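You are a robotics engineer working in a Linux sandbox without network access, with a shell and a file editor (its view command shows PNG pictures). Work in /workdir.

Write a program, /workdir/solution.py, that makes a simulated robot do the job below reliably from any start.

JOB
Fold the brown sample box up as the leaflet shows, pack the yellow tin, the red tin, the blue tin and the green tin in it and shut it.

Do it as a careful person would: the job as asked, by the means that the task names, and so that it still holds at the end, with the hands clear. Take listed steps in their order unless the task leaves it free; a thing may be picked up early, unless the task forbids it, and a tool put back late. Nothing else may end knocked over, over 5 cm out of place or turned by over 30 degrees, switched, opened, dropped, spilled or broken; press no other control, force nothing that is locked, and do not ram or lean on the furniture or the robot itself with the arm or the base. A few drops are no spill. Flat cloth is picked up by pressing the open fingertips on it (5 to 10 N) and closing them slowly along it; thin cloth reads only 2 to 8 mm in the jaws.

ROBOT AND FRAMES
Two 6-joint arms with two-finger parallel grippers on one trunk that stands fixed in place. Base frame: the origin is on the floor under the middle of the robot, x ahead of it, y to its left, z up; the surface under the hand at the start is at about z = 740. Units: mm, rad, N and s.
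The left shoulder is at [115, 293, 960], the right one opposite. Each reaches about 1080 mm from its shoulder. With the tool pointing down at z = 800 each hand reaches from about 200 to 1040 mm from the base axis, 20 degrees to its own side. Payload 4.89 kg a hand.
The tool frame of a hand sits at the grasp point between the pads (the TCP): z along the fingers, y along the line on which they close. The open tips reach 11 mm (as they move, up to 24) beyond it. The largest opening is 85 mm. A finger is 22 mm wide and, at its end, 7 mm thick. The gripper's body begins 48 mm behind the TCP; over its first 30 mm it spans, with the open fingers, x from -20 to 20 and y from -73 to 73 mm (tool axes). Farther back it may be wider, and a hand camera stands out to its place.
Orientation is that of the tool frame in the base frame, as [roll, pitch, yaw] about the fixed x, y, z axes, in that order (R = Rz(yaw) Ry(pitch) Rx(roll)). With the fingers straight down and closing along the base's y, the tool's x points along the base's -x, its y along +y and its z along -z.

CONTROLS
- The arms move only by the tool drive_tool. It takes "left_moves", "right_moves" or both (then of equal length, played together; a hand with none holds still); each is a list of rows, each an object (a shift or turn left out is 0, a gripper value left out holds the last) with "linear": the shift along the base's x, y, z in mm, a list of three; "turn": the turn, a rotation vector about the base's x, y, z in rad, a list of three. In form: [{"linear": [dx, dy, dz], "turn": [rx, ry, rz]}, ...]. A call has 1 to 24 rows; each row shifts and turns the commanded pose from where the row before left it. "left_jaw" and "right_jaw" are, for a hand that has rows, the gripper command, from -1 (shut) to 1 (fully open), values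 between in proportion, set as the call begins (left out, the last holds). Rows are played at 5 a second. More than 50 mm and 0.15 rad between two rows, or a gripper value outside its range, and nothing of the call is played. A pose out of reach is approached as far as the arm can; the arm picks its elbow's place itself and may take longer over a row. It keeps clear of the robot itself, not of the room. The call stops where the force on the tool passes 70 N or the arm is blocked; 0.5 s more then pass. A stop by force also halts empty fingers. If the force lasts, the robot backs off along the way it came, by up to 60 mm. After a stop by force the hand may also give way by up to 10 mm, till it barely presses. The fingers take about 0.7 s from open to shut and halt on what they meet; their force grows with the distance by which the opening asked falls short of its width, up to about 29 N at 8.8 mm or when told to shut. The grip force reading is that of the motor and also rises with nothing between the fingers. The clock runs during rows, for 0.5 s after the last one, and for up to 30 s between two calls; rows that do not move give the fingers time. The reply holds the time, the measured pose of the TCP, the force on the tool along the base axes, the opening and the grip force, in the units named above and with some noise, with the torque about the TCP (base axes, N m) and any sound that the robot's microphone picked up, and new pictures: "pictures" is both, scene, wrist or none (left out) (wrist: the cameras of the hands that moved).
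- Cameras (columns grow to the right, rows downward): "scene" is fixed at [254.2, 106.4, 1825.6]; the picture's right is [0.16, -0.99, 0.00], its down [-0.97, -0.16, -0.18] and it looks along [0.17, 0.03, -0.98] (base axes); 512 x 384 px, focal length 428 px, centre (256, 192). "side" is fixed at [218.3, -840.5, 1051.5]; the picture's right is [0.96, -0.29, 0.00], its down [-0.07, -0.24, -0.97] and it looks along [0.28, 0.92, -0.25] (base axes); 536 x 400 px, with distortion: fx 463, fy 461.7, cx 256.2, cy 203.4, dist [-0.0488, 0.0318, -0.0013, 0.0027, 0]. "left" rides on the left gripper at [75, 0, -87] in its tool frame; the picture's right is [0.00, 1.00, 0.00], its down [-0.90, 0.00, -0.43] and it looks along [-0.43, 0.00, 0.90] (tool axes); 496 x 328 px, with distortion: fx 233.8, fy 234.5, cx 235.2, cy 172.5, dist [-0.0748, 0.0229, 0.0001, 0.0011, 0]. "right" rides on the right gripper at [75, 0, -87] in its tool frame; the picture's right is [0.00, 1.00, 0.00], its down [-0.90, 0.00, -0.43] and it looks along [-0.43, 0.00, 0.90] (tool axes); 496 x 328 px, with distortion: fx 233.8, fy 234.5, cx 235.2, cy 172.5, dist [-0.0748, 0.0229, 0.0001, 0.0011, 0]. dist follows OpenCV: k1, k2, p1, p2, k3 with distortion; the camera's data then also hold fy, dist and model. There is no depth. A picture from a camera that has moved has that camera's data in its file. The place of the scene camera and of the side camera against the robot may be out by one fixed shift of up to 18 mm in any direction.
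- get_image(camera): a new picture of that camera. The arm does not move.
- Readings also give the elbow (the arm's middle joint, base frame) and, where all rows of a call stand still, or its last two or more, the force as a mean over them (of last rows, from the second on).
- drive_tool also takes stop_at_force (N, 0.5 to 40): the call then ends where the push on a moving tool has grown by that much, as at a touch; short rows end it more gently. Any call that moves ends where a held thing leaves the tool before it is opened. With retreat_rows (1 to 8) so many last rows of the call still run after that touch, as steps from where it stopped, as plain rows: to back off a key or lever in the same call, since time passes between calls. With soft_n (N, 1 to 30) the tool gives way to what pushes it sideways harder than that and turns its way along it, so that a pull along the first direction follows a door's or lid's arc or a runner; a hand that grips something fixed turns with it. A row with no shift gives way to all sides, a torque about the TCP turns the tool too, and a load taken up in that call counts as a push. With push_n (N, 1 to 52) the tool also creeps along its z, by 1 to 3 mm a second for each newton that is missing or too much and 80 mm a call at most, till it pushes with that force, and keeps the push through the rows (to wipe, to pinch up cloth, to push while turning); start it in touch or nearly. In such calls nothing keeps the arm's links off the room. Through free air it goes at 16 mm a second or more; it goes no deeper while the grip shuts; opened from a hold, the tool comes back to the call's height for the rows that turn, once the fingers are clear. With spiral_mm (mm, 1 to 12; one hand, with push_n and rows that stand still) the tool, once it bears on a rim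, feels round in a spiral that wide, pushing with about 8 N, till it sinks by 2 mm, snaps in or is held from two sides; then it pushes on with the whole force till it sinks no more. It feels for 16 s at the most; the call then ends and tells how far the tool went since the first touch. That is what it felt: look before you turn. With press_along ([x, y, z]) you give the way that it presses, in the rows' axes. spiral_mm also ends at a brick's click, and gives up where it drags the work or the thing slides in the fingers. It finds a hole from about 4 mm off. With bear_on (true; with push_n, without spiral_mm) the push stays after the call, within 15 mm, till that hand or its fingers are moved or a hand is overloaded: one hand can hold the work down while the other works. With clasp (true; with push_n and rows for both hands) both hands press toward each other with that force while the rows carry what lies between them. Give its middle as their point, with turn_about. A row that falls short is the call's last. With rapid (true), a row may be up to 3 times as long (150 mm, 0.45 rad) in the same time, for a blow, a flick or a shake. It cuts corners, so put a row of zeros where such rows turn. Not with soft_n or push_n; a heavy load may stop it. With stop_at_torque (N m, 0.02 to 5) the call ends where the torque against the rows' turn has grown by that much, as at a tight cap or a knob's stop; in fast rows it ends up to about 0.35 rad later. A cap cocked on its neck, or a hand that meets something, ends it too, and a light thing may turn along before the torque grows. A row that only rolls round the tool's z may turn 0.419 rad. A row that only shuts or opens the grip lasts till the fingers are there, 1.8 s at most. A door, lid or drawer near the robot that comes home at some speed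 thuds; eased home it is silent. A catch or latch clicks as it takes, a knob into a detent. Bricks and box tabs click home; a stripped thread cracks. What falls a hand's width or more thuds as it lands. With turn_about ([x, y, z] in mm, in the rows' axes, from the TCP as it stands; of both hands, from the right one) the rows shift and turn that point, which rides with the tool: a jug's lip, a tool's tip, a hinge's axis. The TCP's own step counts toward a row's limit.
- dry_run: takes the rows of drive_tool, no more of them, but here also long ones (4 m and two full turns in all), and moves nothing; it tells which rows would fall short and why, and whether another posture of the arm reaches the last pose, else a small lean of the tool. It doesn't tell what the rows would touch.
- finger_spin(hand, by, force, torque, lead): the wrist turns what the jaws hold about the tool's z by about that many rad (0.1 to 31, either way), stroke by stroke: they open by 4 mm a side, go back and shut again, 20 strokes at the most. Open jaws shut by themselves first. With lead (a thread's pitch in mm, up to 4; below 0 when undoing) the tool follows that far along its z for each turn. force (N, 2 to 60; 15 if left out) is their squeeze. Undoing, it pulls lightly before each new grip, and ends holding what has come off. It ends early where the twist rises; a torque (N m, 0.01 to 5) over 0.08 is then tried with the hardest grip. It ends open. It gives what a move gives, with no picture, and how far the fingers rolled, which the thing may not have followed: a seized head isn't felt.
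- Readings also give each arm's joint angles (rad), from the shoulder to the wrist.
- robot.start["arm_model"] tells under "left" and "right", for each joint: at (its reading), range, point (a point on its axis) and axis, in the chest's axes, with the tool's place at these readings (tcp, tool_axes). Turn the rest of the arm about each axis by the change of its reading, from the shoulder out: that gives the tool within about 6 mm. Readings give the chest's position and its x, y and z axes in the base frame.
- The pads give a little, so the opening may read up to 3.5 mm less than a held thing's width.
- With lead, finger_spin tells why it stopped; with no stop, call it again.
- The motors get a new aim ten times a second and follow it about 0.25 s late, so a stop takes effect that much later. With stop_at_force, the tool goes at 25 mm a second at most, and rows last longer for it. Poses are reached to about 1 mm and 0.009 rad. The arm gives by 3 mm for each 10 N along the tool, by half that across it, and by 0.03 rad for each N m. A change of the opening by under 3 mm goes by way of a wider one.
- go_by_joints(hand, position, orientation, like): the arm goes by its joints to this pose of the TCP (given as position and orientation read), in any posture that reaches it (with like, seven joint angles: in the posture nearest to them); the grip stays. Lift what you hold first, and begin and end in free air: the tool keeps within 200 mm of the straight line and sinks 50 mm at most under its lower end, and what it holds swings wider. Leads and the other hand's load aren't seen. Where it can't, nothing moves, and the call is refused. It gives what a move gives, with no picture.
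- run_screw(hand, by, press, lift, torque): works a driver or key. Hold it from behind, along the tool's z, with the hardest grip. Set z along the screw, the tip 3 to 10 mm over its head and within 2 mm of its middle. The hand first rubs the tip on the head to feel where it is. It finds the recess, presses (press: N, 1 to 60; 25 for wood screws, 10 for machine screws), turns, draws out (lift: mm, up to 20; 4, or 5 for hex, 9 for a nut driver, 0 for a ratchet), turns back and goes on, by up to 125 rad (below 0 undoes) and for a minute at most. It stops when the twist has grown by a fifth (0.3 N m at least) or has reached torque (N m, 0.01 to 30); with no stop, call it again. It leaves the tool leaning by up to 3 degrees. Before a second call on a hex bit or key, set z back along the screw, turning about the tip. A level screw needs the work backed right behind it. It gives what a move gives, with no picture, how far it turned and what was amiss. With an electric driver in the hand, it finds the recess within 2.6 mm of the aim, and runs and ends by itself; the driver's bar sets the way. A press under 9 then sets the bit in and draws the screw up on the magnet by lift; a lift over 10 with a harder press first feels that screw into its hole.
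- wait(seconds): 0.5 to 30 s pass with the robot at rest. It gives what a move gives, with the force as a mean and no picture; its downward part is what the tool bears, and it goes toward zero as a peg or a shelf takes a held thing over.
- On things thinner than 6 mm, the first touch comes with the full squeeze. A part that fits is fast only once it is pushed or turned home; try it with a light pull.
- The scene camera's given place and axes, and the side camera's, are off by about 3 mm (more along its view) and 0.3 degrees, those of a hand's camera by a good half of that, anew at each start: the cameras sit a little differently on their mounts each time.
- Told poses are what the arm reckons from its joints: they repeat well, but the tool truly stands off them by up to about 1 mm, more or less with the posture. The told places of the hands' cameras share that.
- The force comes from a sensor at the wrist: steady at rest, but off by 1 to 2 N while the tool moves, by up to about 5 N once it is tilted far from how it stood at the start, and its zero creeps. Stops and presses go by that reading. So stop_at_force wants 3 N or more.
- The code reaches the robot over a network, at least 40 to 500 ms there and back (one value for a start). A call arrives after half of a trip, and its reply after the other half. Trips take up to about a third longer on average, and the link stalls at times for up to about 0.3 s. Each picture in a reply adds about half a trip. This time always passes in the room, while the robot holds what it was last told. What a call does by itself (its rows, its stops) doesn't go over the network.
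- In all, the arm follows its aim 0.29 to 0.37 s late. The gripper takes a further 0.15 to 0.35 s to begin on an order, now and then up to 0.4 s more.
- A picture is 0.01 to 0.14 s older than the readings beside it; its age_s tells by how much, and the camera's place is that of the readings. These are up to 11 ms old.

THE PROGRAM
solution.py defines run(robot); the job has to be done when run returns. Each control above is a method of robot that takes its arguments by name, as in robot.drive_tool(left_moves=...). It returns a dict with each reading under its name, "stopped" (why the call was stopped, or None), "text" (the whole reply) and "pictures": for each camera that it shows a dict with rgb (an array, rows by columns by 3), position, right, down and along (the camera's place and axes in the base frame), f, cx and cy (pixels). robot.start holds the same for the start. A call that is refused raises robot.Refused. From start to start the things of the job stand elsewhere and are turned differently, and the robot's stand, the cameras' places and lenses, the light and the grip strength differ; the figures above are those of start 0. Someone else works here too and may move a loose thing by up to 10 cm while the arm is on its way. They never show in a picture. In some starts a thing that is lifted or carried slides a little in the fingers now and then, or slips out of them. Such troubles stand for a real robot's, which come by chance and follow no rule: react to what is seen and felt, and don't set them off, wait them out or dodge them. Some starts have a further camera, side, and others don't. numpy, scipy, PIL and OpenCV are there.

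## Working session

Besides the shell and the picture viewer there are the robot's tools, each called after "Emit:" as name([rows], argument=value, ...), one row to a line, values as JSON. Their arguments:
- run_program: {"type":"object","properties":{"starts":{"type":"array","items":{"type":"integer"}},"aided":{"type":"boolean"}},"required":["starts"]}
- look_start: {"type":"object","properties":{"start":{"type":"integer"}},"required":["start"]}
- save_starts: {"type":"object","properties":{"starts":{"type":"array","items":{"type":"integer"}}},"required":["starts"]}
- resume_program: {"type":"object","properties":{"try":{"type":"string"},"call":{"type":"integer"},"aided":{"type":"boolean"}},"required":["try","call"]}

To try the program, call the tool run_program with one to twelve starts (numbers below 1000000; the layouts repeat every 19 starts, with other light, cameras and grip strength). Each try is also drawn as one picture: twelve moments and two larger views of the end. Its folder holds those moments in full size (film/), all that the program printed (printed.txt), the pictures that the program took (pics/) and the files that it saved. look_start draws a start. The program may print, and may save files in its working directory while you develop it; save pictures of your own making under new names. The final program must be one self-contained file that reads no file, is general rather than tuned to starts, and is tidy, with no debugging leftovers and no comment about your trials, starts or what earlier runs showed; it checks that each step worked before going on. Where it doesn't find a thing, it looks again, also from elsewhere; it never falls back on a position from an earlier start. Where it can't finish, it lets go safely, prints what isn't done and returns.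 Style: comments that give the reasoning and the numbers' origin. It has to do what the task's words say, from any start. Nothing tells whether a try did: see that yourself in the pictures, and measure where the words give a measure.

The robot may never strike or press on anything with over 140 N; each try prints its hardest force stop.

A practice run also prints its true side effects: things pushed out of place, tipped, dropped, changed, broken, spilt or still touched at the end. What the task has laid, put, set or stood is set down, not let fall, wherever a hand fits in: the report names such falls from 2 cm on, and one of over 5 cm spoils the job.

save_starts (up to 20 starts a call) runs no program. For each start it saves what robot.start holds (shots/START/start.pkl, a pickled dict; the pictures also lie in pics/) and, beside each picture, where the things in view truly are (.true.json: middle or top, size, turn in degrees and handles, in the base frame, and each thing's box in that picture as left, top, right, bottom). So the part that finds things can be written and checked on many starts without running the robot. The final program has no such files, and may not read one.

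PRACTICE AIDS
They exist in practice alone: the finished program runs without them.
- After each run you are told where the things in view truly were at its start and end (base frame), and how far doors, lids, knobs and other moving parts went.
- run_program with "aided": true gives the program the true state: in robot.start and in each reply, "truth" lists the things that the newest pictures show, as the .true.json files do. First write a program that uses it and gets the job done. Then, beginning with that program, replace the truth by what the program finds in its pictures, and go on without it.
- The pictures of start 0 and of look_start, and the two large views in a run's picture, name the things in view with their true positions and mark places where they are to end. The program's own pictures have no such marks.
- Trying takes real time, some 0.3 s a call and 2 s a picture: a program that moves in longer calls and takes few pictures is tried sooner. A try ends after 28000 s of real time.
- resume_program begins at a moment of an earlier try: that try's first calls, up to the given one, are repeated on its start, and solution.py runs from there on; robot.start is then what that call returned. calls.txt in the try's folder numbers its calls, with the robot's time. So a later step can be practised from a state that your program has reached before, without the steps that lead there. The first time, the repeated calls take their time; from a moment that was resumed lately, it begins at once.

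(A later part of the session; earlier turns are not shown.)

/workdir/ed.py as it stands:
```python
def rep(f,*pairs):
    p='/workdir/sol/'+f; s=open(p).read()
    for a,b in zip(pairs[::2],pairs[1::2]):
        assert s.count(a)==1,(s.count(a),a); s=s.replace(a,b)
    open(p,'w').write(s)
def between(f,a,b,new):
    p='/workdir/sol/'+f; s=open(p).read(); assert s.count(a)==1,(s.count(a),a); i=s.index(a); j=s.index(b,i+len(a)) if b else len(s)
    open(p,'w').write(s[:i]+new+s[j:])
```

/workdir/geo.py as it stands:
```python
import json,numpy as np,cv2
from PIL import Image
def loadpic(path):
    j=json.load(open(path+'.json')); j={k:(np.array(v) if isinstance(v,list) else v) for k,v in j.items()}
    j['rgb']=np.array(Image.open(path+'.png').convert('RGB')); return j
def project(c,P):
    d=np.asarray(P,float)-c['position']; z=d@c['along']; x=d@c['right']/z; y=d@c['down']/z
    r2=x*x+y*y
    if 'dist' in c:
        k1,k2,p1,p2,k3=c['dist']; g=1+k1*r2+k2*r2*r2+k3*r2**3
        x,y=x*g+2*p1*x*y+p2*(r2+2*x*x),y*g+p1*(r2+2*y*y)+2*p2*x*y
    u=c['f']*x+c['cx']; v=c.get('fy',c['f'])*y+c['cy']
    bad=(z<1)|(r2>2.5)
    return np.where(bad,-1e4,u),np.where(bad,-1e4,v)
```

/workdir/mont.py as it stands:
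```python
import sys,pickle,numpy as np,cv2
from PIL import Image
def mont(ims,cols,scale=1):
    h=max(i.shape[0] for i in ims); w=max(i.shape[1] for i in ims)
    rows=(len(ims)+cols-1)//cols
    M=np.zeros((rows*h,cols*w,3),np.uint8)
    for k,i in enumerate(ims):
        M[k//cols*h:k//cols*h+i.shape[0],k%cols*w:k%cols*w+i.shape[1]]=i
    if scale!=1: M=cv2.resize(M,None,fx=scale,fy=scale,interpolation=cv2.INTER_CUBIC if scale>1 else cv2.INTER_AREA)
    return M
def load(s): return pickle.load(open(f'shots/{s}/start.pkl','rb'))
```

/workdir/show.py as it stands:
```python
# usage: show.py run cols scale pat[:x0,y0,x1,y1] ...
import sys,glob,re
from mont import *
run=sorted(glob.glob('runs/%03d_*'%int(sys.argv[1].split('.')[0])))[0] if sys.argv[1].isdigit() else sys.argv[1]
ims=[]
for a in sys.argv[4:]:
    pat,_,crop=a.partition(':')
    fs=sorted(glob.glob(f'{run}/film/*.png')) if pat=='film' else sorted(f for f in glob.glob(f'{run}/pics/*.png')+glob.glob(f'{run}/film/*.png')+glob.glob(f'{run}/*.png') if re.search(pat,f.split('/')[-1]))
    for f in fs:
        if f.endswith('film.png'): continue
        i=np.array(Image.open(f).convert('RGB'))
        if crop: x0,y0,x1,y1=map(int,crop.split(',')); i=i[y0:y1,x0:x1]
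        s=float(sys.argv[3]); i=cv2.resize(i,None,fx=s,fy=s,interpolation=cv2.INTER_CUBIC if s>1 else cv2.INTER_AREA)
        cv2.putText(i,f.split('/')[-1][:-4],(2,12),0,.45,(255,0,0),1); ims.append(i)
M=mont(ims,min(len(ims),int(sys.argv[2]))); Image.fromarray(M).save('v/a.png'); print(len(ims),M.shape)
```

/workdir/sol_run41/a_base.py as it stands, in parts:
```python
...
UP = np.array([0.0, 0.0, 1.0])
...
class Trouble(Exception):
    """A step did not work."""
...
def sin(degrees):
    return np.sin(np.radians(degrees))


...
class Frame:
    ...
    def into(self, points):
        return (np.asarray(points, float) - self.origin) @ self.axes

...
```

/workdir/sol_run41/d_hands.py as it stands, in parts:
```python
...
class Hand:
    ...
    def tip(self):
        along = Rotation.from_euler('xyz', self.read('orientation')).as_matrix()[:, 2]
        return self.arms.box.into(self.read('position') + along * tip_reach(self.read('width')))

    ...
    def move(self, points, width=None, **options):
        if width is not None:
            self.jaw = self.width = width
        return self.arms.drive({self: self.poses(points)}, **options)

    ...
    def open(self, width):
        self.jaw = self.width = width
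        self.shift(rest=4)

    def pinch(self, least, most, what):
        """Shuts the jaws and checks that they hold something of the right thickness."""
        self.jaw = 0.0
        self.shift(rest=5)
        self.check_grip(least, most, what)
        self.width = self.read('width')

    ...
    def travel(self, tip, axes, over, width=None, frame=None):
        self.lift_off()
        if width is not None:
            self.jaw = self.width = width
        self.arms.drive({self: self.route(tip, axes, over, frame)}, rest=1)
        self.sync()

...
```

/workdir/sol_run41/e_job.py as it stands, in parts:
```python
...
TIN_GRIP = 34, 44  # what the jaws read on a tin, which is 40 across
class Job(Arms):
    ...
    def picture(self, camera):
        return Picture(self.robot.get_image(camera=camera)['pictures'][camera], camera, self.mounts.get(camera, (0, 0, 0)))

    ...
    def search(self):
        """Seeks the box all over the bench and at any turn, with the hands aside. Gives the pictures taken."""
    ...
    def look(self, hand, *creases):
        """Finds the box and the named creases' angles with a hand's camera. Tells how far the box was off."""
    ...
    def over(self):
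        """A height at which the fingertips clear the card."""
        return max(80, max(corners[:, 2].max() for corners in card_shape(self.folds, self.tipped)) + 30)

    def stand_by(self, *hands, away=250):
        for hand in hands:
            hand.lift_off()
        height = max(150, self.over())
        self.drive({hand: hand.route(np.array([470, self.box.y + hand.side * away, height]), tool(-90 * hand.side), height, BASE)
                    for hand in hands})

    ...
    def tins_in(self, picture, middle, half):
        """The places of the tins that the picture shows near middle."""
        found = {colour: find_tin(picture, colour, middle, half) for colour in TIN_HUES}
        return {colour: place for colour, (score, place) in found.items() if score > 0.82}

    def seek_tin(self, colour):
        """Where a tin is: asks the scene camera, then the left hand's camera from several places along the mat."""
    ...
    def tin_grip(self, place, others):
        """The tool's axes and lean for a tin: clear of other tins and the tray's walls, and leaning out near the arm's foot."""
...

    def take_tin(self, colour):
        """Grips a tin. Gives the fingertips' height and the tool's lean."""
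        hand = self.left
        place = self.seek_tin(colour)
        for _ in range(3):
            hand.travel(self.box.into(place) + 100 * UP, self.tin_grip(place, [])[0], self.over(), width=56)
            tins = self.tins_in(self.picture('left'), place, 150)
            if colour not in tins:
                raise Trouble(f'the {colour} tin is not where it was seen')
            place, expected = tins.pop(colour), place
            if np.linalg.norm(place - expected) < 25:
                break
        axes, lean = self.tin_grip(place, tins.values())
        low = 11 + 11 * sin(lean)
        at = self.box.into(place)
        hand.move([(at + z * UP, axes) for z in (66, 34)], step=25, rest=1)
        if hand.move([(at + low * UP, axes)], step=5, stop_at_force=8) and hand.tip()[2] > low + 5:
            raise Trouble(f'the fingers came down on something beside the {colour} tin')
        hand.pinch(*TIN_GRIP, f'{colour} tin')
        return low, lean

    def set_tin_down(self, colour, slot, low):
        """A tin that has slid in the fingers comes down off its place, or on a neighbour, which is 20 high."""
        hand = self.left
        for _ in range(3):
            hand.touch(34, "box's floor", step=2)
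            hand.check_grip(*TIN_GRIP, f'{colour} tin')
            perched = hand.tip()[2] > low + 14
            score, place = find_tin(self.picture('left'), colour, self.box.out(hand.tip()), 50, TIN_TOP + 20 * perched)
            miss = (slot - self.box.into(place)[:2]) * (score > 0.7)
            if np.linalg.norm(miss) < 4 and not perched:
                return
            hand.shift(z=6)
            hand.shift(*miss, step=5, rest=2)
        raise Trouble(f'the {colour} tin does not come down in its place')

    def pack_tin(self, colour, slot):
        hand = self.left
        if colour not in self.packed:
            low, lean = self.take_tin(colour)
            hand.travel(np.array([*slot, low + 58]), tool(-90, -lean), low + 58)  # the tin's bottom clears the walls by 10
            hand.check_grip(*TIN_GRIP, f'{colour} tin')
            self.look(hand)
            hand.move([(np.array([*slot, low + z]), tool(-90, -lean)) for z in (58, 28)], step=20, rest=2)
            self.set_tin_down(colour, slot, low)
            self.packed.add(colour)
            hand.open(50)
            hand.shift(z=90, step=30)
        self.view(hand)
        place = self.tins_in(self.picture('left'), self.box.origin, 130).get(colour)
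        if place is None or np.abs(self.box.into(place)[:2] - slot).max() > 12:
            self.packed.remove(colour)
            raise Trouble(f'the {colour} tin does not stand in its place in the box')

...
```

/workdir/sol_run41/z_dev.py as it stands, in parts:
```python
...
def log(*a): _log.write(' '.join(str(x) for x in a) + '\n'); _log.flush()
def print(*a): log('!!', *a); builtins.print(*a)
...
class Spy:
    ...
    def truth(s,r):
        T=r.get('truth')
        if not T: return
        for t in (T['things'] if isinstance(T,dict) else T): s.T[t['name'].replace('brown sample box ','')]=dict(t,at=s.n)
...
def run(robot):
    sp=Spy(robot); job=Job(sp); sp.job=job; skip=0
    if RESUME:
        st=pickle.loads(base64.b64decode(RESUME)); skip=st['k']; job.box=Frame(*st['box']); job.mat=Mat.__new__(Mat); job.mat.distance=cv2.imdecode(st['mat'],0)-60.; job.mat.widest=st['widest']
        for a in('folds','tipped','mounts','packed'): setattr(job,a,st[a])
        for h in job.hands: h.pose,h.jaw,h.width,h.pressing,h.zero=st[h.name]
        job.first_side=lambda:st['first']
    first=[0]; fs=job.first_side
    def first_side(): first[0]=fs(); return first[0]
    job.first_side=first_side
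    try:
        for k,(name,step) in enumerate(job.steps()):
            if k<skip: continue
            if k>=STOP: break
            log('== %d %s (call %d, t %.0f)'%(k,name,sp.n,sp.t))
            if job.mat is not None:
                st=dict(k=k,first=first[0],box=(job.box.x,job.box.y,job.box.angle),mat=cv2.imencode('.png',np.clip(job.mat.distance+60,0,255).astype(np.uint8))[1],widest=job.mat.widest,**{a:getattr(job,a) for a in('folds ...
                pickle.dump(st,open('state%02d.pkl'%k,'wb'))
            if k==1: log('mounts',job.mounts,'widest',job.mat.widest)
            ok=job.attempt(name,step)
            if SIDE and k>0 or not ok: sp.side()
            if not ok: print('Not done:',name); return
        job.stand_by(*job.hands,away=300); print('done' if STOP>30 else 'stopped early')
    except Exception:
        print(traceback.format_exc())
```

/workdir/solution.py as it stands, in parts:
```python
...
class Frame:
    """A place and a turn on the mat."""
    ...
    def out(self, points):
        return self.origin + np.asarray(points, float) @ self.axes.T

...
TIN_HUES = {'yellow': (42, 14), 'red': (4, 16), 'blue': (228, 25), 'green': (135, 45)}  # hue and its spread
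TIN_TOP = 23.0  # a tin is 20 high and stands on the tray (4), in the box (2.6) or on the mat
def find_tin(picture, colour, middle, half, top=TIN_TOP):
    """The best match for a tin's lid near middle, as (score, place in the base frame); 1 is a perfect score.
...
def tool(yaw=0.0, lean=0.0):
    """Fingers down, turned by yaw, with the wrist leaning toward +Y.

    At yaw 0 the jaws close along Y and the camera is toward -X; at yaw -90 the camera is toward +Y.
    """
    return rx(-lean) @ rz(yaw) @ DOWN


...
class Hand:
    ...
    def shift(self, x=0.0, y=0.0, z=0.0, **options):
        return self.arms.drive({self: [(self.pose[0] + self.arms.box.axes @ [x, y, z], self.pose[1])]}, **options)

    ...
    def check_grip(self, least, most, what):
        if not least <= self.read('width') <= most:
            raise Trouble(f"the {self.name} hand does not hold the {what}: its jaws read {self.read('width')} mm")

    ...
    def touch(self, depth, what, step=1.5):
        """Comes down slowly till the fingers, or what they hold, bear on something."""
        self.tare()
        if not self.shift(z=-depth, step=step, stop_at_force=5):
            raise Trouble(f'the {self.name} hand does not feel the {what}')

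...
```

```bash
cd /workdir && f(){ ./lgs 41 $1 $2 $2 | grep -v "^$" | sed -E 's/\| T.*//; s/set_tin_down/std/; s/pack_tin/pk/; s/take_tin/tk/' | cut -c1-210; }; f 52 17; f 28 20 | head -14; f 40 18 | head -14
```

```text
== 17 pack the yellow tin (call 303, t 703)
 tins #304 scene yellow [82.5 260.5] err [1.5 2 14] red [13.2 248.7] err [1 2.5 14] blue [-54 268.4] err [0 2.5 14] green [-123.2 256.7] err [-0.5 3 14]
 tins #306 left yellow [87.1 261.5] err [-3 0.5 14] red [16.4 249.9] err [-2 1 14]
#307 tk:1157/pk |l [87 261.4 33.7] F[0 -1 -1] w56.4 
#308 tk:1158/pk |l [87.3 261.3 24.5] F[0 -2 0] w56.4 touch 
!! Trying to pack the yellow tin: the fingers came down on something beside the yellow tin
#309 let_go:786 |l [86.9 261.3 181.2] F[0 -1 -1] w56.4 
#310 let_go:786 |r [24.9 -334.2 181.4] F[0 0 -1] w10.0 
 tins #312 scene yellow [61.9 238.7] err [0.5 2 14] red [13.2 248.7] err [1 2.5 14] blue [-54 268.4] err [0 2.5 14] green [-123.2 256.7] err [-0.5 3 14]
 tins #314 left yellow [65.1 239.8] err [-2.5 0.5 14] red [16.4 249.9] err [-2 1 14]
#315 tk:1157/pk |l [65.6 239.8 33.7] F[0 -2 0] w56.4 
#316 tk:1158/pk |l [65.3 239.9 11] F[0 -2 0] w56.4 
#317 pinch:506/tk |l [65.3 239.9 8.2] F[0 -1 0] w39.6 
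 L #319 left (408.5 -69.2 6.4) gap 0.8 n200 0.78 
#320 pk:1185 |l [32 -27.5 38.5] F[0 -1 -1] w39.6 
#321 touch:538/std |l [32.3 -27.9 7.3] F[0 0 0] w39.6 touch 
#323 open:501/pk |l [32.3 -27.9 9] F[0 -1 0] w50.4 
#324 pk:1189 |l [31.8 -27.6 98.4] F[0 0 0] w50.4 
 L #326 left (407.8 -69.0 6.6) gap 1.1 n110 0.99 
 tins #327 left
!! Trying to pack the yellow tin: the yellow tin does not stand in its place in the box
#328 let_go:786 |l [0.1 85 181.6] F[0 -1 0] w50.4 
#329 let_go:786 |r [33.3 -255.6 181.5] F[0 0 -1] w10.0 
 tins #331 scene yellow [31.8 -26.8] err [-0.5 0 13] red [13.7 248.6] err [1 2.5 14] blue [-53.5 268.4] err [0 2.5 14] green [-122.8 256.7] err [-0.5 3 14]
 tins #333 left yellow [33.2 -28.4] err [-2 1.5 13]
#334 tk:1157/pk |l [33 -29 34.4] F[0 0 1] w56.4 
#335 tk:1158/pk |l [33.2 -29 11.9] F[0 -1 0] w56.4 
#336 pinch:506/tk |l [33.2 -28.9 8.7] F[0 -1 0] w40.0 
 L #338 left (408.3 -69.3 6.4) gap 1.0 n202 0.80 
#339 pk:1185 |l [31.5 -27.5 38.9] F[0 0 0] w40.0 
#340 touch:538/std |l [32.1 -27.9 8.6] F[0 -1 0] w40.0 touch 
#342 open:501/pk |l [32.1 -27.9 10.2] F[0 0 0] w50.4 
#343 pk:1189 |l [32.1 -27.8 99.4] F[0 0 0] w50.4 
 L #345 left (407.8 -68.7 6.7) gap 1.5 n111 0.99 
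 tins #346 left
!! Trying to pack the yellow tin: the yellow tin does not stand in its place in the box
#347 let_go:786 |l [0.2 84.3 181.9] F[0 0 0] w50.4 
#348 let_go:786 |r [32.6 -256 181.5] F[0 0 -1] w10.0 
 tins #350 scene yellow [31.7 -27.2] err [-0.5 1 13] red [14.2 248.2] err [1 2.5 14] blue [-52.9 268.2] err [0 2.5 14] green [-122.3 256.7] err [-0.5 3 14]
 tins #352 left yellow [33.2 -27.4] err [-2 1 13]
#353 tk:1157/pk |l [33.3 -27.7 34.2] F[0 0 0] w56.4 
#354 tk:1158/pk |l [33.4 -27.9 12] F[0 0 0] w56.4 
#355 pinch:506/tk |l [33.4 -28 8.3] F[0 0 0] w40.0 
 L #357 left (408.4 -69.5 6.4) gap 1.7 n203 0.80 
#358 pk:1185 |l [31.6 -27.5 38.9] F[0 0 0] w40.0 
#359 touch:538/std |l [32 -27.9 8.3] F[0 0 1] w40.0 touch 
#361 open:501/pk |l [32.1 -27.9 10] F[0 0 0] w50.4 
#362 pk:1189 |l [31.8 -27.5 99.6] F[0 0 0] w50.4 
 L #364 left (407.6 -69.0 6.5) gap 1.2 n111 0.99 
 tins #365 left yellow [33 -27.9] err [-1.6 1 13]
== 20 pack the green tin (call 344, t 754)
 tins #345 scene yellow [31.2 -28.5] err [-0.5 0.5 13] red [-31.9 -25.3] err [-1.5 -1 13] blue [33.1 24.2] err [0 -1 13] green [72 342.8] err [1 -1 14]
 tins #347 left green [73.3 341.2] err [-0.5 0.5 14]
#348 tk:1157/pk |l [73.5 340.8 33.5] F[0 0 0] w56.4 
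#349 tk:1158/pk |l [74 340.7 10.3] F[0 -1 0] w56.4 
#350 pinch:506/tk |l [73.9 340.7 5.9] F[0 -1 1] w0.0 
!! Trying to pack the green tin: the left hand does not hold the green tin: its jaws read 0.0 mm
#351 open:501/let_go |l [73.9 340.7 5.6] F[0 0 0] w14.0 
#352 let_go:786 |l [73.7 341 181.3] F[0 1 0] w14.0 
#353 let_go:786 |r [-47 -326.2 181.7] F[-1 0 0] w10.0 
 tins #355 scene yellow [31.2 -28.5] err [-0.5 0.5 13] red [-33.5 -26.6] err [0 0.5 13] blue [33.1 24.2] err [0 -1 13] green [19.2 319] err [0.5 -1 14]
 tins #357 left green [20.5 317.4] err [-1 0.5 14]
#358 tk:1157/pk |l [20.7 317.3 34.1] F[0 0 0] w56.4 
#359 tk:1158/pk |l [20.8 317.3 11.1] F[0 0 1] w56.4 
== 18 pack the red tin (call 315, t 701)
 tins #316 scene yellow [31.9 -26.4] err [0 -2.5 13] red [93.9 277.4] err [-0.5 -2.5 14]
 tins #318 left red [93.9 277.4] err [-0.5 -2.5 14] blue [29.2 304.7] err [-1 -2 14]
#319 tk:1157/pk |l [94.2 277.3 33.3] F[-1 0 0] w56.4 
#320 tk:1158/pk |l [94 277.3 10.3] F[0 0 0] w56.4 
#321 pinch:506/tk |l [93.8 277.4 6.1] F[0 0 0] w0.0 
!! Trying to pack the red tin: the left hand does not hold the red tin: its jaws read 0.0 mm
#322 open:501/let_go |l [93.8 277.4 5.8] F[0 0 1] w14.0 
#323 let_go:786 |l [93.2 277.6 181.6] F[0 0 -1] w14.0 
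#324 let_go:786 |r [32.6 -342.8 181.7] F[1 0 -1] w10.0 
 tins #326 scene yellow [31.9 -26.4] err [0 -2.5 13]
 tins #328 left yellow [31.9 -26.4] err [0 -2.5 13] red [156.6 271.4] err [-0.5 -1 14] blue [29.2 304.7] err [-1 -2 14] green [-42.4 299.7] err [-0.5 -0.5 14]
 tins #330 left red [156.6 271.4] err [-0.5 -1 14]
#331 tk:1157/pk |l [157.2 271.7 34.1] F[0 0 0] w56.4 
```

```bash
cd /workdir && ls runs/041_start52/pics | tail -32 | tr '\n' ' '; cat tt.py
```

```text
427_left.json 427_left.png 428_left.json 428_left.png 429_scene.json 429_scene.png 431_left.json 431_left.png 436_left.json 436_left.png 439_left.json 439_left.png 443_left.json 443_left.png 444_left.json 444_left.png 445_scene.json 445_scene.png 447_left.json 447_left.png 452_left.json 452_left.png 455_left.json 455_left.png 459_left.json 459_left.png 460_left.json 460_left.png 463_left.json 463_left.png 483_left.json 483_left.png # tin finder test on saved looks + start shots
import glob,pickle,sys,json,re,numpy as np
from multiprocessing import Pool
exec(open('sol/a_base.py').read()+open('sol/b_vision.py').read()+open(sys.argv[1] if len(sys.argv)>1 else 'sol/c_things.py').read())
from geo import loadpic
def one(f):
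    out=[]
    if f.endswith('.pkl'):
        d=pickle.load(open(f,'rb')); n=int(re.findall(r'look(\d+)',f)[0]); data,name,m=d['pics'][0]; T={k:v for k,v in d['T'].items() if k.endswith(' tin') and v['at']>=n-1}
    else:
        data=loadpic(f[:-10]); name='x'; m=(0,0,0); T={t['name']:t for t in json.load(open(f))['things'] if t['name'].endswith(' tin')}
    p=Picture(data,name,m)
    for c in TIN_HUES:
        s,pl=find_tin(p,c,np.array([480,-50]),np.array([320,520]))
        t=T.get(c+' tin'); tol=30 if 'scene' in f or name=='scene' else 7
        if t is not None:
            e=np.linalg.norm(np.array(t['centre'][:2])-pl[:2]); px=p.pixels(np.array(t['centre'])+[0,0,10.])
            if e<tol: out.append((c,'hit',s,f,t['centre'][2],e))
            else: out.append((c,'false',s,f,0,0)); out.append((c,'miss',0,f,0,0))
        else: out.append((c,'false',s,f,0,0))
    return out
fs=sorted(glob.glob('shots/*/pics/000_scene.true.json')+glob.glob('shots/*/pics/000_left.true.json'))+sorted(glob.glob('runs/03[2-9]*/look*.pkl'))[::3]+sorted(glob.glob('runs/032_start29/look3[2-9]*.pkl')+glob.glob('runs/032_start36/look3[0-5]*.pkl'))
with Pool(8) as P: R=sum(P.map(one,fs),[])
for c in TIN_HUES:
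    h=sorted((r[2],r[3]) for r in R if r[0]==c and r[1]=='hit'); f=sorted((r[2],r[3]) for r in R if r[0]==c and r[1]=='false')
    print(c,'hits',len(h),np.percentile([x[0] for x in h],[5,10,25,50]).round(2),'miss',sum(r[0]==c and r[1]=='miss' for r in R),'false top',[(round(float(a),2),b[-22:]) for a,b in f[-3:]])
    print('   inbox',[round(float(r[2]),2) for r in R if r[0]==c and r[1]=='hit' and r[4]<753.5],'starts',np.sort([round(float(r[2]),2) for r in R if r[0]==c and r[1]=='hit' and 'shots' in r[3]])[:8])
```

```bash
cd /workdir && ls runs/041_start52/pics/*left.png | sed 's/.*\///' | tr '\n' ' ' | tail -c 600; echo; grep -n "get_image" runs/041_start52/calls.txt | sed -n '42,56p' | tr '\n' ';'
```

```text
g 156_left.png 168_left.png 199_left.png 203_left.png 210_left.png 214_left.png 233_left.png 265_left.png 269_left.png 273_left.png 292_left.png 344_left.png 350_left.png 353_left.png 361_left.png 366_left.png 369_left.png 373_left.png 374_left.png 380_left.png 385_left.png 388_left.png 392_left.png 393_left.png 399_left.png 404_left.png 407_left.png 411_left.png 412_left.png 415_left.png 420_left.png 423_left.png 427_left.png 428_left.png 431_left.png 436_left.png 439_left.png 443_left.png 444_left.png 447_left.png 452_left.png 455_left.png 459_left.png 460_left.png 463_left.png 483_left.png 
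303:303 703.2 s get_image;304:304 703.6 s get_image;306:306 707.8 s get_image;312:312 717.9 s get_image;314:314 721.6 s get_image;319:319 731.2 s get_image;322:322 737.9 s get_image;326:326 743.9 s get_image;327:327 744.2 s get_image;331:331 748.8 s get_image;333:333 752.8 s get_image;338:338 761.6 s get_image;341:341 768.0 s get_image;345:345 774.2 s get_image;346:346 774.5 s get_image;
```

```bash
cd /workdir && python show.py runs/041_start52 3 1.1 '^(361|366|369|374|455|460)_left'
```

```text
6 (722, 1638, 3)
```

View /workdir/v/a.png

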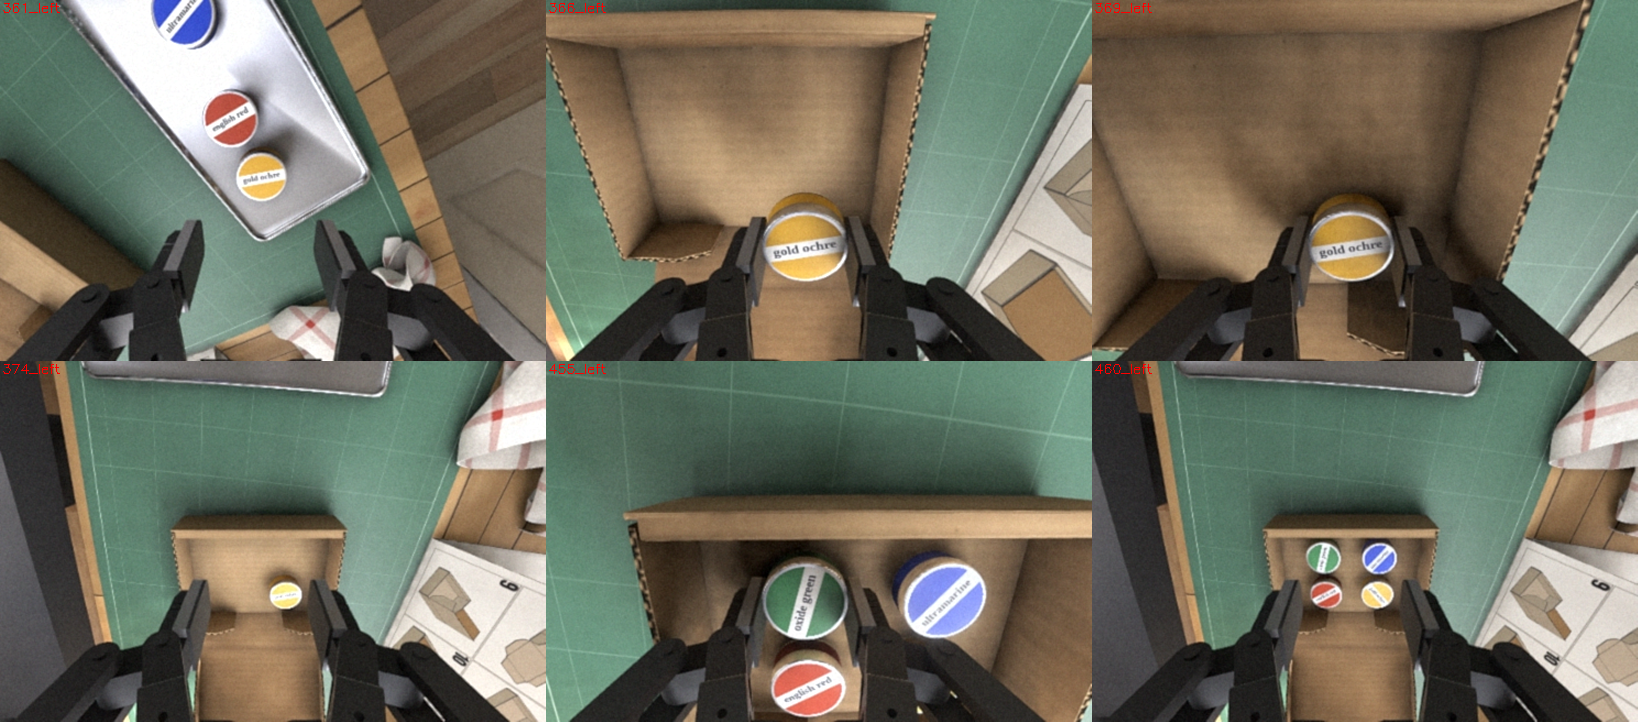

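```bash
cd /workdir && cat geo.py | head -20; cat runs/041_start52/pics/374_left.json | cut -c1-600; ls runs/041_start52 | head -8; grep -c . runs/041_start52/calls.txt; grep -h "^!!" runs/041_start*/log.txt | sort | uniq -c; grep -h "BAD" runs/041_start*/log.txt | cut -c1-150
```

```text
import json,numpy as np,cv2
from PIL import Image
def loadpic(path):
    j=json.load(open(path+'.json')); j={k:(np.array(v) if isinstance(v,list) else v) for k,v in j.items()}
    j['rgb']=np.array(Image.open(path+'.png').convert('RGB')); return j
def project(c,P):
    d=np.asarray(P,float)-c['position']; z=d@c['along']; x=d@c['right']/z; y=d@c['down']/z
    r2=x*x+y*y
    if 'dist' in c:
        k1,k2,p1,p2,k3=c['dist']; g=1+k1*r2+k2*r2*r2+k3*r2**3
        x,y=x*g+2*p1*x*y+p2*(r2+2*x*x),y*g+p1*(r2+2*y*y)+2*p2*x*y
    u=c['f']*x+c['cx']; v=c.get('fy',c['f'])*y+c['cy']
    bad=(z<1)|(r2>2.5)
    return np.where(bad,-1e4,u),np.where(bad,-1e4,v)
{"position": [391.5, 88.8, 1028.6], "right": [0.9939, 0.1099, -0.0061], "down": [0.102, -0.8978, 0.4283], "along": [0.0416, -0.4263, -0.9036], "f": 233.8, "cx": 235.2, "cy": 172.5, "fy": 234.5, "dist": [-0.0748, 0.0229, 0.0001, 0.0011, 0], "model": "radial", "age_s": 0.116}
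calls.txt
film
film.png
log.txt
look018.pkl
look019.pkl
look023.pkl
look027.pkl
436
      1 !! Trying to pack the blue tin: the left hand does not feel the box's floor
      1 !! Trying to pack the blue tin: the left hand does not hold the blue tin: its jaws read 0.0 mm
      2 !! Trying to pack the green tin: the left hand does not feel the box's floor
      1 !! Trying to pack the green tin: the left hand does not hold the green tin: its jaws read 0.0 mm
      1 !! Trying to pack the red tin: the left hand does not feel the box's floor
      1 !! Trying to pack the red tin: the left hand does not hold the red tin: its jaws read 0.0 mm
      1 !! Trying to pack the yellow tin: the fingers came down on something beside the yellow tin
      2 !! Trying to pack the yellow tin: the left hand does not feel the box's floor
      2 !! Trying to pack the yellow tin: the yellow tin does not stand in its place in the box
     12 !! done
  L #18 right (517.0 -196.8 23.5) gap 14.8 n109 0.66 BAD  | T 
  L #18 right (516.5 -201.0 22.9) gap 17.3 n106 0.67 BAD  | T 
  L #18 left (419.6 -207.5 -27.7) gap 16.0 n59 0.72 BAD  | T 
  L #18 left (421.4 -203.0 -27.2) gap 20.8 n72 0.68 BAD  | T 
```

```bash
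cd /workdir && grep -h "left-tool" runs/041_start*/log.txt runs/035_start*/log.txt | awk '{print $3}' | sed 's/:[0-9]*//' | sort | uniq -c; echo; grep -h "set_tin_down:" runs/041_start*/log.txt | cut -c1-150; echo; grep -h -i "thud\|heard\|STOP" runs/041_start*/log.txt | sed 's/.*w[0-9.]* //' | sort | uniq -c; echo; for s in 11 13 16 18 23 24 25 28 31 52 40 45; do echo -n "$s: "; awk '/^==/{k=$2} /^  L/{ for(i=1;i<=NF;i++) if($i ~ /^n[0-9]+$/){ if(k>0 && $(i+1)<0.8) printf "%s:%s/%s ",k,$i,$(i+1)} }' runs/041_start$s/log.txt; echo; done
```

```text
      1 fold/fold_wing
      3 lift_off/latch_tabs
      1 lift_off/let_go
     20 lift_off/shut_lid
     47 lift_off/stand_by
     28 roll_inner_wall/_run_code
      1 travel/shut_lid


     11  heard: click, click
      1 o[-1 -1 26]  heard: click, click

11: 18:n210/0.78 
13: 17:n163/0.64 
16: 17:n200/0.79 18:n205/0.77 
18: 17:n203/0.78 
23: 17:n179/0.69 18:n184/0.72 
24: 17:n184/0.72 18:n179/0.67 
25: 17:n198/0.79 18:n207/0.78 
28: 
31: 2:n94/0.78 2:n116/0.69 
52: 17:n200/0.78 18:n179/0.67 
40: 17:n183/0.73 18:n210/0.78 
45: 17:n161/0.63 18:n177/0.65 
```

```bash
cd /workdir && cat > an.py <<'EOF'
# per-step statistics over runs: an.py glob
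import re,sys,glob,collections,numpy as np
C=collections.defaultdict(list); F=collections.defaultdict(list); E=collections.defaultdict(list); G=collections.defaultdict(list)
for f in sum((sorted(glob.glob(g+'/log.txt')) for g in sys.argv[1:]),[]):
    k=-1; st=f.split('/')[1]; last={}
    for l in open(f):
        if l.startswith('=='): k=int(l.split()[1])
        elif l.startswith('  L'):
            a,_,t=l.partition('| T')
            for n,v,d in re.findall(r'(\S+)=(-?\d+)~(\d+)',a):
                m=re.search(r' '+re.escape(n)+r' (-?\d+)',t); last[(k,n)]=(int(v),int(m.group(1)) if m else None)
            m=re.search(r'err \[\s*(\S+)\s+(\S+)\s*\] (\S+)',t)
            if m and k>0: E[k].append((round(np.hypot(float(m.group(1)),float(m.group(2).rstrip(']'))),1),st))
            m=re.search(r'gap (\S+)',a)
            if k>0: G[k].append((float(m.group(1)),st))
        elif l.startswith('#'):
            for m in re.finditer(r'\|(\w) \[.*?\] F\[(.*?)\]',l): F[k].append((round(np.linalg.norm([float(x) for x in m.group(2).split()])),st,l.split()[2].split('/')[0]))
    for key,v in last.items(): C[key].append(v)
for key in sorted(C): print(key,' '.join('%s/%s'%v if v[1] is not None else str(v[0]) for v in C[key]))
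for k in sorted(F): print(k,'F',max(F[k]),'err',max(E[k],default=''),'gap',sorted(G[k])[-2:])
EOF
python an.py 'runs/041_*'
```

```text
(1, 'S+') 84/83 84/84 84/83 84/83 84/84 85/84 85/83 85/84 83/84
(1, 'S-') 84/82 84/83 85/84
(3, 'S+') 83/83 83/84 84/84
(3, 'S-') 84/83 84/82 84/83 83/83 84/81 83/82 85/83 84/83 85/83
(4, 'fe-') 83/86 86/86 81/86 89/86 87/86 89/86 84/85 91/87 82/86 88/86 90/85 89/87
(5, 'fe+') 90/86 91/87 88/86 92/86 82/86 89/87 86/86 88/86 84/87 91/86 92/86 86/87
(6, 'FW') 44/44 44/44 43/44 44/44 43/43 43/44 43/43 43/44 45/44 43/43 44/44 43/44
(7, 'WT') 49/53 49/51 48/52 48/53 46/52 48/51 46/53 51/54 48/52 48/55 48/53 51/52
(10, 'be+') 80/86 81/85 82/86 83/86 86/86 81/86 80/86 80/86 80/86 80/86 80/86 80/86
(11, 'be-') 93/86 88/86 87/86 91/86 89/86 86/86 87/86 90/86 84/86 89/86 86/87 86/86
(12, 'BW') 38 38 38 39 38 38 38 39 39 38 38 39
(13, 'w-') 98/98 98/98 98/98 98/98 98/97 100/99 98/98 98/98 99/98 98/98 99/99 98/98
(14, 'w+') 98/98 98/98 98/98 99/98 97/97 99/99 98/98 98/98 97/98 98/98 99/99 97/98
(15, 'Fl') 60/60 59/59 58/58 60/60 59/58 59/58 60/60 60/60 60/59 59/59 61/61 59/58
(16, 'BW') 38 39 38 39 38 38 39 39 39 39 38 39
(21, 'BW') 87 87 87 86 87 86 87 88 88 87 87 86
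(21, 'Lid') 99/91 98/92 99/92 100/91 98/90 94/92 99/92 97/92 97/91 97/92 98/91 99/91
0 F (2, '041_start52', 'search:713') err  gap []
1 F (31, '041_start25', 'press:545') err (np.float64(2.2), '041_start13') gap [(3.9, '041_start24'), (4.9, '041_start28')]
2 F (5, '041_start40', 'travel:532') err (np.float64(2.4), '041_start40') gap [(4.0, '041_start16'), (5.5, '041_start40')]
3 F (31, '041_start16', 'press:545') err (np.float64(2.9), '041_start23') gap [(4.6, '041_start11'), (4.6, '041_start16')]
4 F (30, '041_start45', 'press:545') err (np.float64(2.7), '041_start52') gap [(2.5, '041_start31'), (2.7, '041_start28')]
5 F (14, '041_start52', 'fold_ear:899') err (np.float64(2.5), '041_start52') gap [(2.2, '041_start40'), (2.7, '041_start25')]
6 F (15, '041_start31', 'swing:603') err (np.float64(2.2), '041_start23') gap [(1.8, '041_start25'), (2.2, '041_start40')]
7 F (11, '041_start31', 'crease_wall_top:956') err (np.float64(3.4), '041_start25') gap [(1.3, '041_start45'), (1.7, '041_start25')]
8 F (40, '041_start28', 'latch_tabs:1016') err (np.float64(2.7), '041_start23') gap [(4.6, '041_start28'), (5.2, '041_start52')]
9 F (4, '041_start24', 'travel:532') err (np.float64(2.6), '041_start45') gap [(2.9, '041_start45'), (3.4, '041_start40')]
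10 F (13, '041_start28', 'fold_ear:899') err (np.float64(2.8), '041_start25') gap [(3.4, '041_start11'), (3.5, '041_start13')]
11 F (14, '041_start23', 'fold_ear:899') err (np.float64(3.0), '041_start45') gap [(3.6, '041_start23'), (3.8, '041_start23')]
12 F (14, '041_start40', 'fold_back_wall:1043') err (np.float64(3.3), '041_start52') gap [(3.3, '041_start18'), (4.7, '041_start52')]
13 F (32, '041_start45', 'press:545') err (np.float64(3.1), '041_start52') gap [(2.3, '041_start11'), (3.4, '041_start24')]
14 F (31, '041_start25', 'press:545') err (np.float64(2.5), '041_start31') gap [(3.0, '041_start28'), (4.8, '041_start18')]
15 F (16, '041_start45', 'swing:603') err (np.float64(3.2), '041_start23') gap [(1.3, '041_start52'), (1.4, '041_start24')]
16 F (5, '041_start31', 'right_tray:1100') err (np.float64(3.1), '041_start25') gap [(4.3, '041_start40'), (4.8, '041_start23')]
17 F (4, '041_start31', 'touch:538') err (np.float64(2.5), '041_start25') gap [(3.6, '041_start31'), (5.1, '041_start31')]
18 F (5, '041_start11', 'touch:538') err (np.float64(2.8), '041_start25') gap [(3.9, '041_start31'), (4.0, '041_start31')]
19 F (4, '041_start18', 'touch:538') err (np.float64(2.7), '041_start25') gap [(2.2, '041_start40'), (2.3, '041_start16')]
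20 F (4, '041_start25', 'touch:538') err (np.float64(3.1), '041_start25') gap [(2.5, '041_start24'), (2.9, '041_start40')]
21 F (24, '041_start16', 'press:545') err (np.float64(3.0), '041_start25') gap [(4.9, '041_start25'), (5.1, '041_start23')]
```

```bash
cd /workdir && for s in 11 13 16 18 23 24 25 28 31 52 40 45; do awk '/^==/{k=$2} /^  L/&&k>=17&&k<=20{ for(i=1;i<=NF;i++) if($i ~ /^n[0-9]+$/){ printf "%s:%s/%s ",k,$i,$(i+1)} }' runs/041_start$s/log.txt; echo; done | head -5
python - <<'EOF'
from ed import *
between('e_job.py',"    def take_tin(self, colour):","    # ------------------------------------------------------------ shutting",
'''    def take_tin(self, colour):
        """Grips a tin. Gives the fingertips' height and the tool's lean."""
        hand = self.left
        place, others = self.seek_tin(colour), []
        for _ in range(4):
            hand.travel(self.box.into(place) + 100 * UP, self.tin_grip(place, others)[0], self.over(), width=56)
            tins = self.tins_in(self.picture('left'), place, 150)
            if colour not in tins:
                raise Trouble(f'the {colour} tin is not where it was seen')
            place, expected, others = tins.pop(colour), place, list(tins.values())
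            if np.linalg.norm(place - expected) > 25:
                continue
            axes, lean = self.tin_grip(place, others)
            at = self.box.into(place)
            hand.move([(at + z * UP, axes) for z in (66, 34)], step=25, rest=2)
            if self.tin_miss(colour, at[:2]) is not None:  # a last look, with the fingertips 10 over the lid
                break
        else:
            raise Trouble(f'the {colour} tin does not stay in one place')
        low = 11 + 11 * sin(lean)
        if hand.move([(at + low * UP, axes)], step=5, stop_at_force=8) and hand.tip()[2] > low + 5:
            raise Trouble(f'the fingers came down on something beside the {colour} tin')
        hand.pinch(*TIN_GRIP, f'{colour} tin')
        return low, lean

XX''')
EOF
git diff 2>/dev/null | head -0; cp sol_run41/e_job.py sol/e_job.py
```

```text
17:n180/0.90 17:n108/0.95 18:n205/0.89 18:n210/0.78 18:n110/0.96 19:n169/0.88 19:n111/0.96 20:n188/0.99 20:n111/0.94 
17:n163/0.64 17:n97/0.99 18:n139/0.80 18:n113/0.99 19:n174/0.92 19:n112/0.99 20:n184/0.93 20:n114/0.99 
17:n200/0.79 17:n109/0.95 18:n205/0.77 18:n113/0.98 19:n185/0.98 19:n110/0.96 20:n181/0.95 20:n112/0.97 
17:n203/0.78 17:n203/0.99 17:n111/0.93 18:n214/0.80 18:n114/0.93 19:n192/0.99 19:n195/0.99 19:n112/0.94 20:n193/0.99 20:n114/0.93 
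17:n179/0.69 17:n113/0.99 18:n184/0.72 18:n114/0.99 19:n169/0.88 19:n107/0.97 20:n186/0.99 20:n112/0.99 
```

```bash
cd /workdir && python - <<'EOF'
from ed import *
between('e_job.py',"    def take_tin(self, colour):","    # ------------------------------------------------------------ shutting",
'''    def tin_miss(self, colour, spot, top=TIN_TOP):
        """The way from a tin to the spot where it should be; infinite if the left hand's camera does not see it there.

        With so little to choose from, a weaker match will do than in a search.
        """
        score, place = find_tin(self.picture('left'), colour, self.box.out([*spot, 0]), 50, top)
        return spot - self.box.into(place)[:2] if score > 0.65 else np.full(2, np.inf)

    def take_tin(self, colour):
        """Grips a tin, looking again at each stage of the way. Gives the fingertips' height and the tool's lean."""
        hand = self.left
        place, others = self.seek_tin(colour), []
        for _ in range(4):
            hand.travel(self.box.into(place) + 100 * UP, self.tin_grip(place, others)[0], self.over(), width=56)
            tins = self.tins_in(self.picture('left'), place, 150)
            if colour not in tins:
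                raise Trouble(f'the {colour} tin is not where it was seen')
            place, expected, others = tins.pop(colour), place, list(tins.values())
            if np.linalg.norm(place - expected) < 25:
                at, (axes, lean) = self.box.into(place), self.tin_grip(place, others)
                hand.move([(at + z * UP, axes) for z in (66, 34)], step=25, rest=2)
                if np.linalg.norm(self.tin_miss(colour, at[:2])) < 6:  # the jaws have 8 to spare on each side
                    break
        else:
            raise Trouble(f'the {colour} tin does not stay in one place')
        low = 11 + 11 * sin(lean)
        if hand.move([(at + low * UP, axes)], step=5, stop_at_force=8) and hand.tip()[2] > low + 5:
            raise Trouble(f'the fingers came down on something beside the {colour} tin')
        hand.pinch(*TIN_GRIP, f'{colour} tin')
        return low, lean

    def set_tin_down(self, colour, slot, low):
        """A tin that has slid in the fingers comes down off its place, or on a neighbour, which is 20 high."""
        hand = self.left
        for _ in range(3):
            hand.touch(42, "box's floor", step=2)
            hand.check_grip(*TIN_GRIP, f'{colour} tin')
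            perched = hand.tip()[2] > low + 12
            miss = np.nan_to_num(self.tin_miss(colour, slot, TIN_TOP + 20 * perched), posinf=0)
            if np.linalg.norm(miss) < 4 and not perched:
                return
            hand.shift(z=6)
            hand.shift(*miss, step=5, rest=2)
        raise Trouble(f'the {colour} tin does not come down in its place')

    def pack_tin(self, colour, slot):
        hand = self.left
        low, lean = self.take_tin(colour)
        axes, height = tool(-90, -lean), low + 58  # the tin's bottom clears the walls by 10
        hand.travel(np.array([slot[0], 60, height]), axes, height)
        hand.check_grip(*TIN_GRIP, f'{colour} tin')
        self.look(hand)
        hand.move([(np.array([*slot, z]), axes) for z in (height, low + 28)], step=20, rest=2)
        self.set_tin_down(colour, slot, low)
        hand.open(50)
        hand.shift(z=60, step=30, rest=2)
        if np.linalg.norm(self.tin_miss(colour, slot)) > 12:
            raise Trouble(f'the {colour} tin does not stand in its place in the box')
        self.packed.add(colour)

''')
EOF
cat > extra.py <<'EOF'
_tm=Job.tin_miss
def tin_miss(self,colour,spot,top=TIN_TOP):
    p=self.picture('left'); score,place=find_tin(p,colour,self.box.out([*spot,0]),50,top); sp=self.robot
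    log('  miss #%d %s %.2f'%(sp.n,colour,score),spot-self.box.into(place)[:2],'T',(np.array([*spot,0])-self.box.into(sp.T[colour+' tin']['centre'])) if colour+' tin' in sp.T else '')
    return spot - self.box.into(place)[:2] if score > 0.65 else np.full(2, np.inf)
Job.tin_miss=tin_miss
def steps(self):
    sp=self.robot; sp.truth(sp.start); b=sp.T['brown sample box']; self.box=Frame(*b['centre'][:2],0)
    self.stand_by(self.right,away=330)
    def carry(colour,spot):
        hand=self.left; low,lean=self.take_tin(colour); axes=tool(-90,-lean); h=low+58
        hand.travel(np.array([0,0,h]),axes,h); self.tin_miss(colour,np.zeros(2),TIN_TOP+61); hand.check_grip(*TIN_GRIP,'tin')
        hand.travel(np.array([*spot,h]),axes,h); hand.move([(np.array([*spot,low+28]),axes)],step=20,rest=2)
        self.set_tin_down(colour,spot,low); hand.open(50); hand.shift(z=60,step=30,rest=2); self.tin_miss(colour,np.array(spot))
    for c,sl in zip(TIN_HUES,[(32,-28),(-32,-28),(32,22),(-32,22)]): yield 'carry '+c, lambda:carry(c,sl)
    s=1 if b['centre'][0]<470 else -1
    yield 'green to mat', lambda:carry('green',(s*190,0))
    yield 'green back', lambda:carry('green',(-32,22))
Job.steps=steps
EOF
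./mk dev 99 0; mv extra.py extra_carry.py; sed -i "s/            if k==1: log('mounts'/            if k==1 and job.mat: log('mounts'/" solution.py sol/z_dev.py
```

```text
1399 solution.py
```

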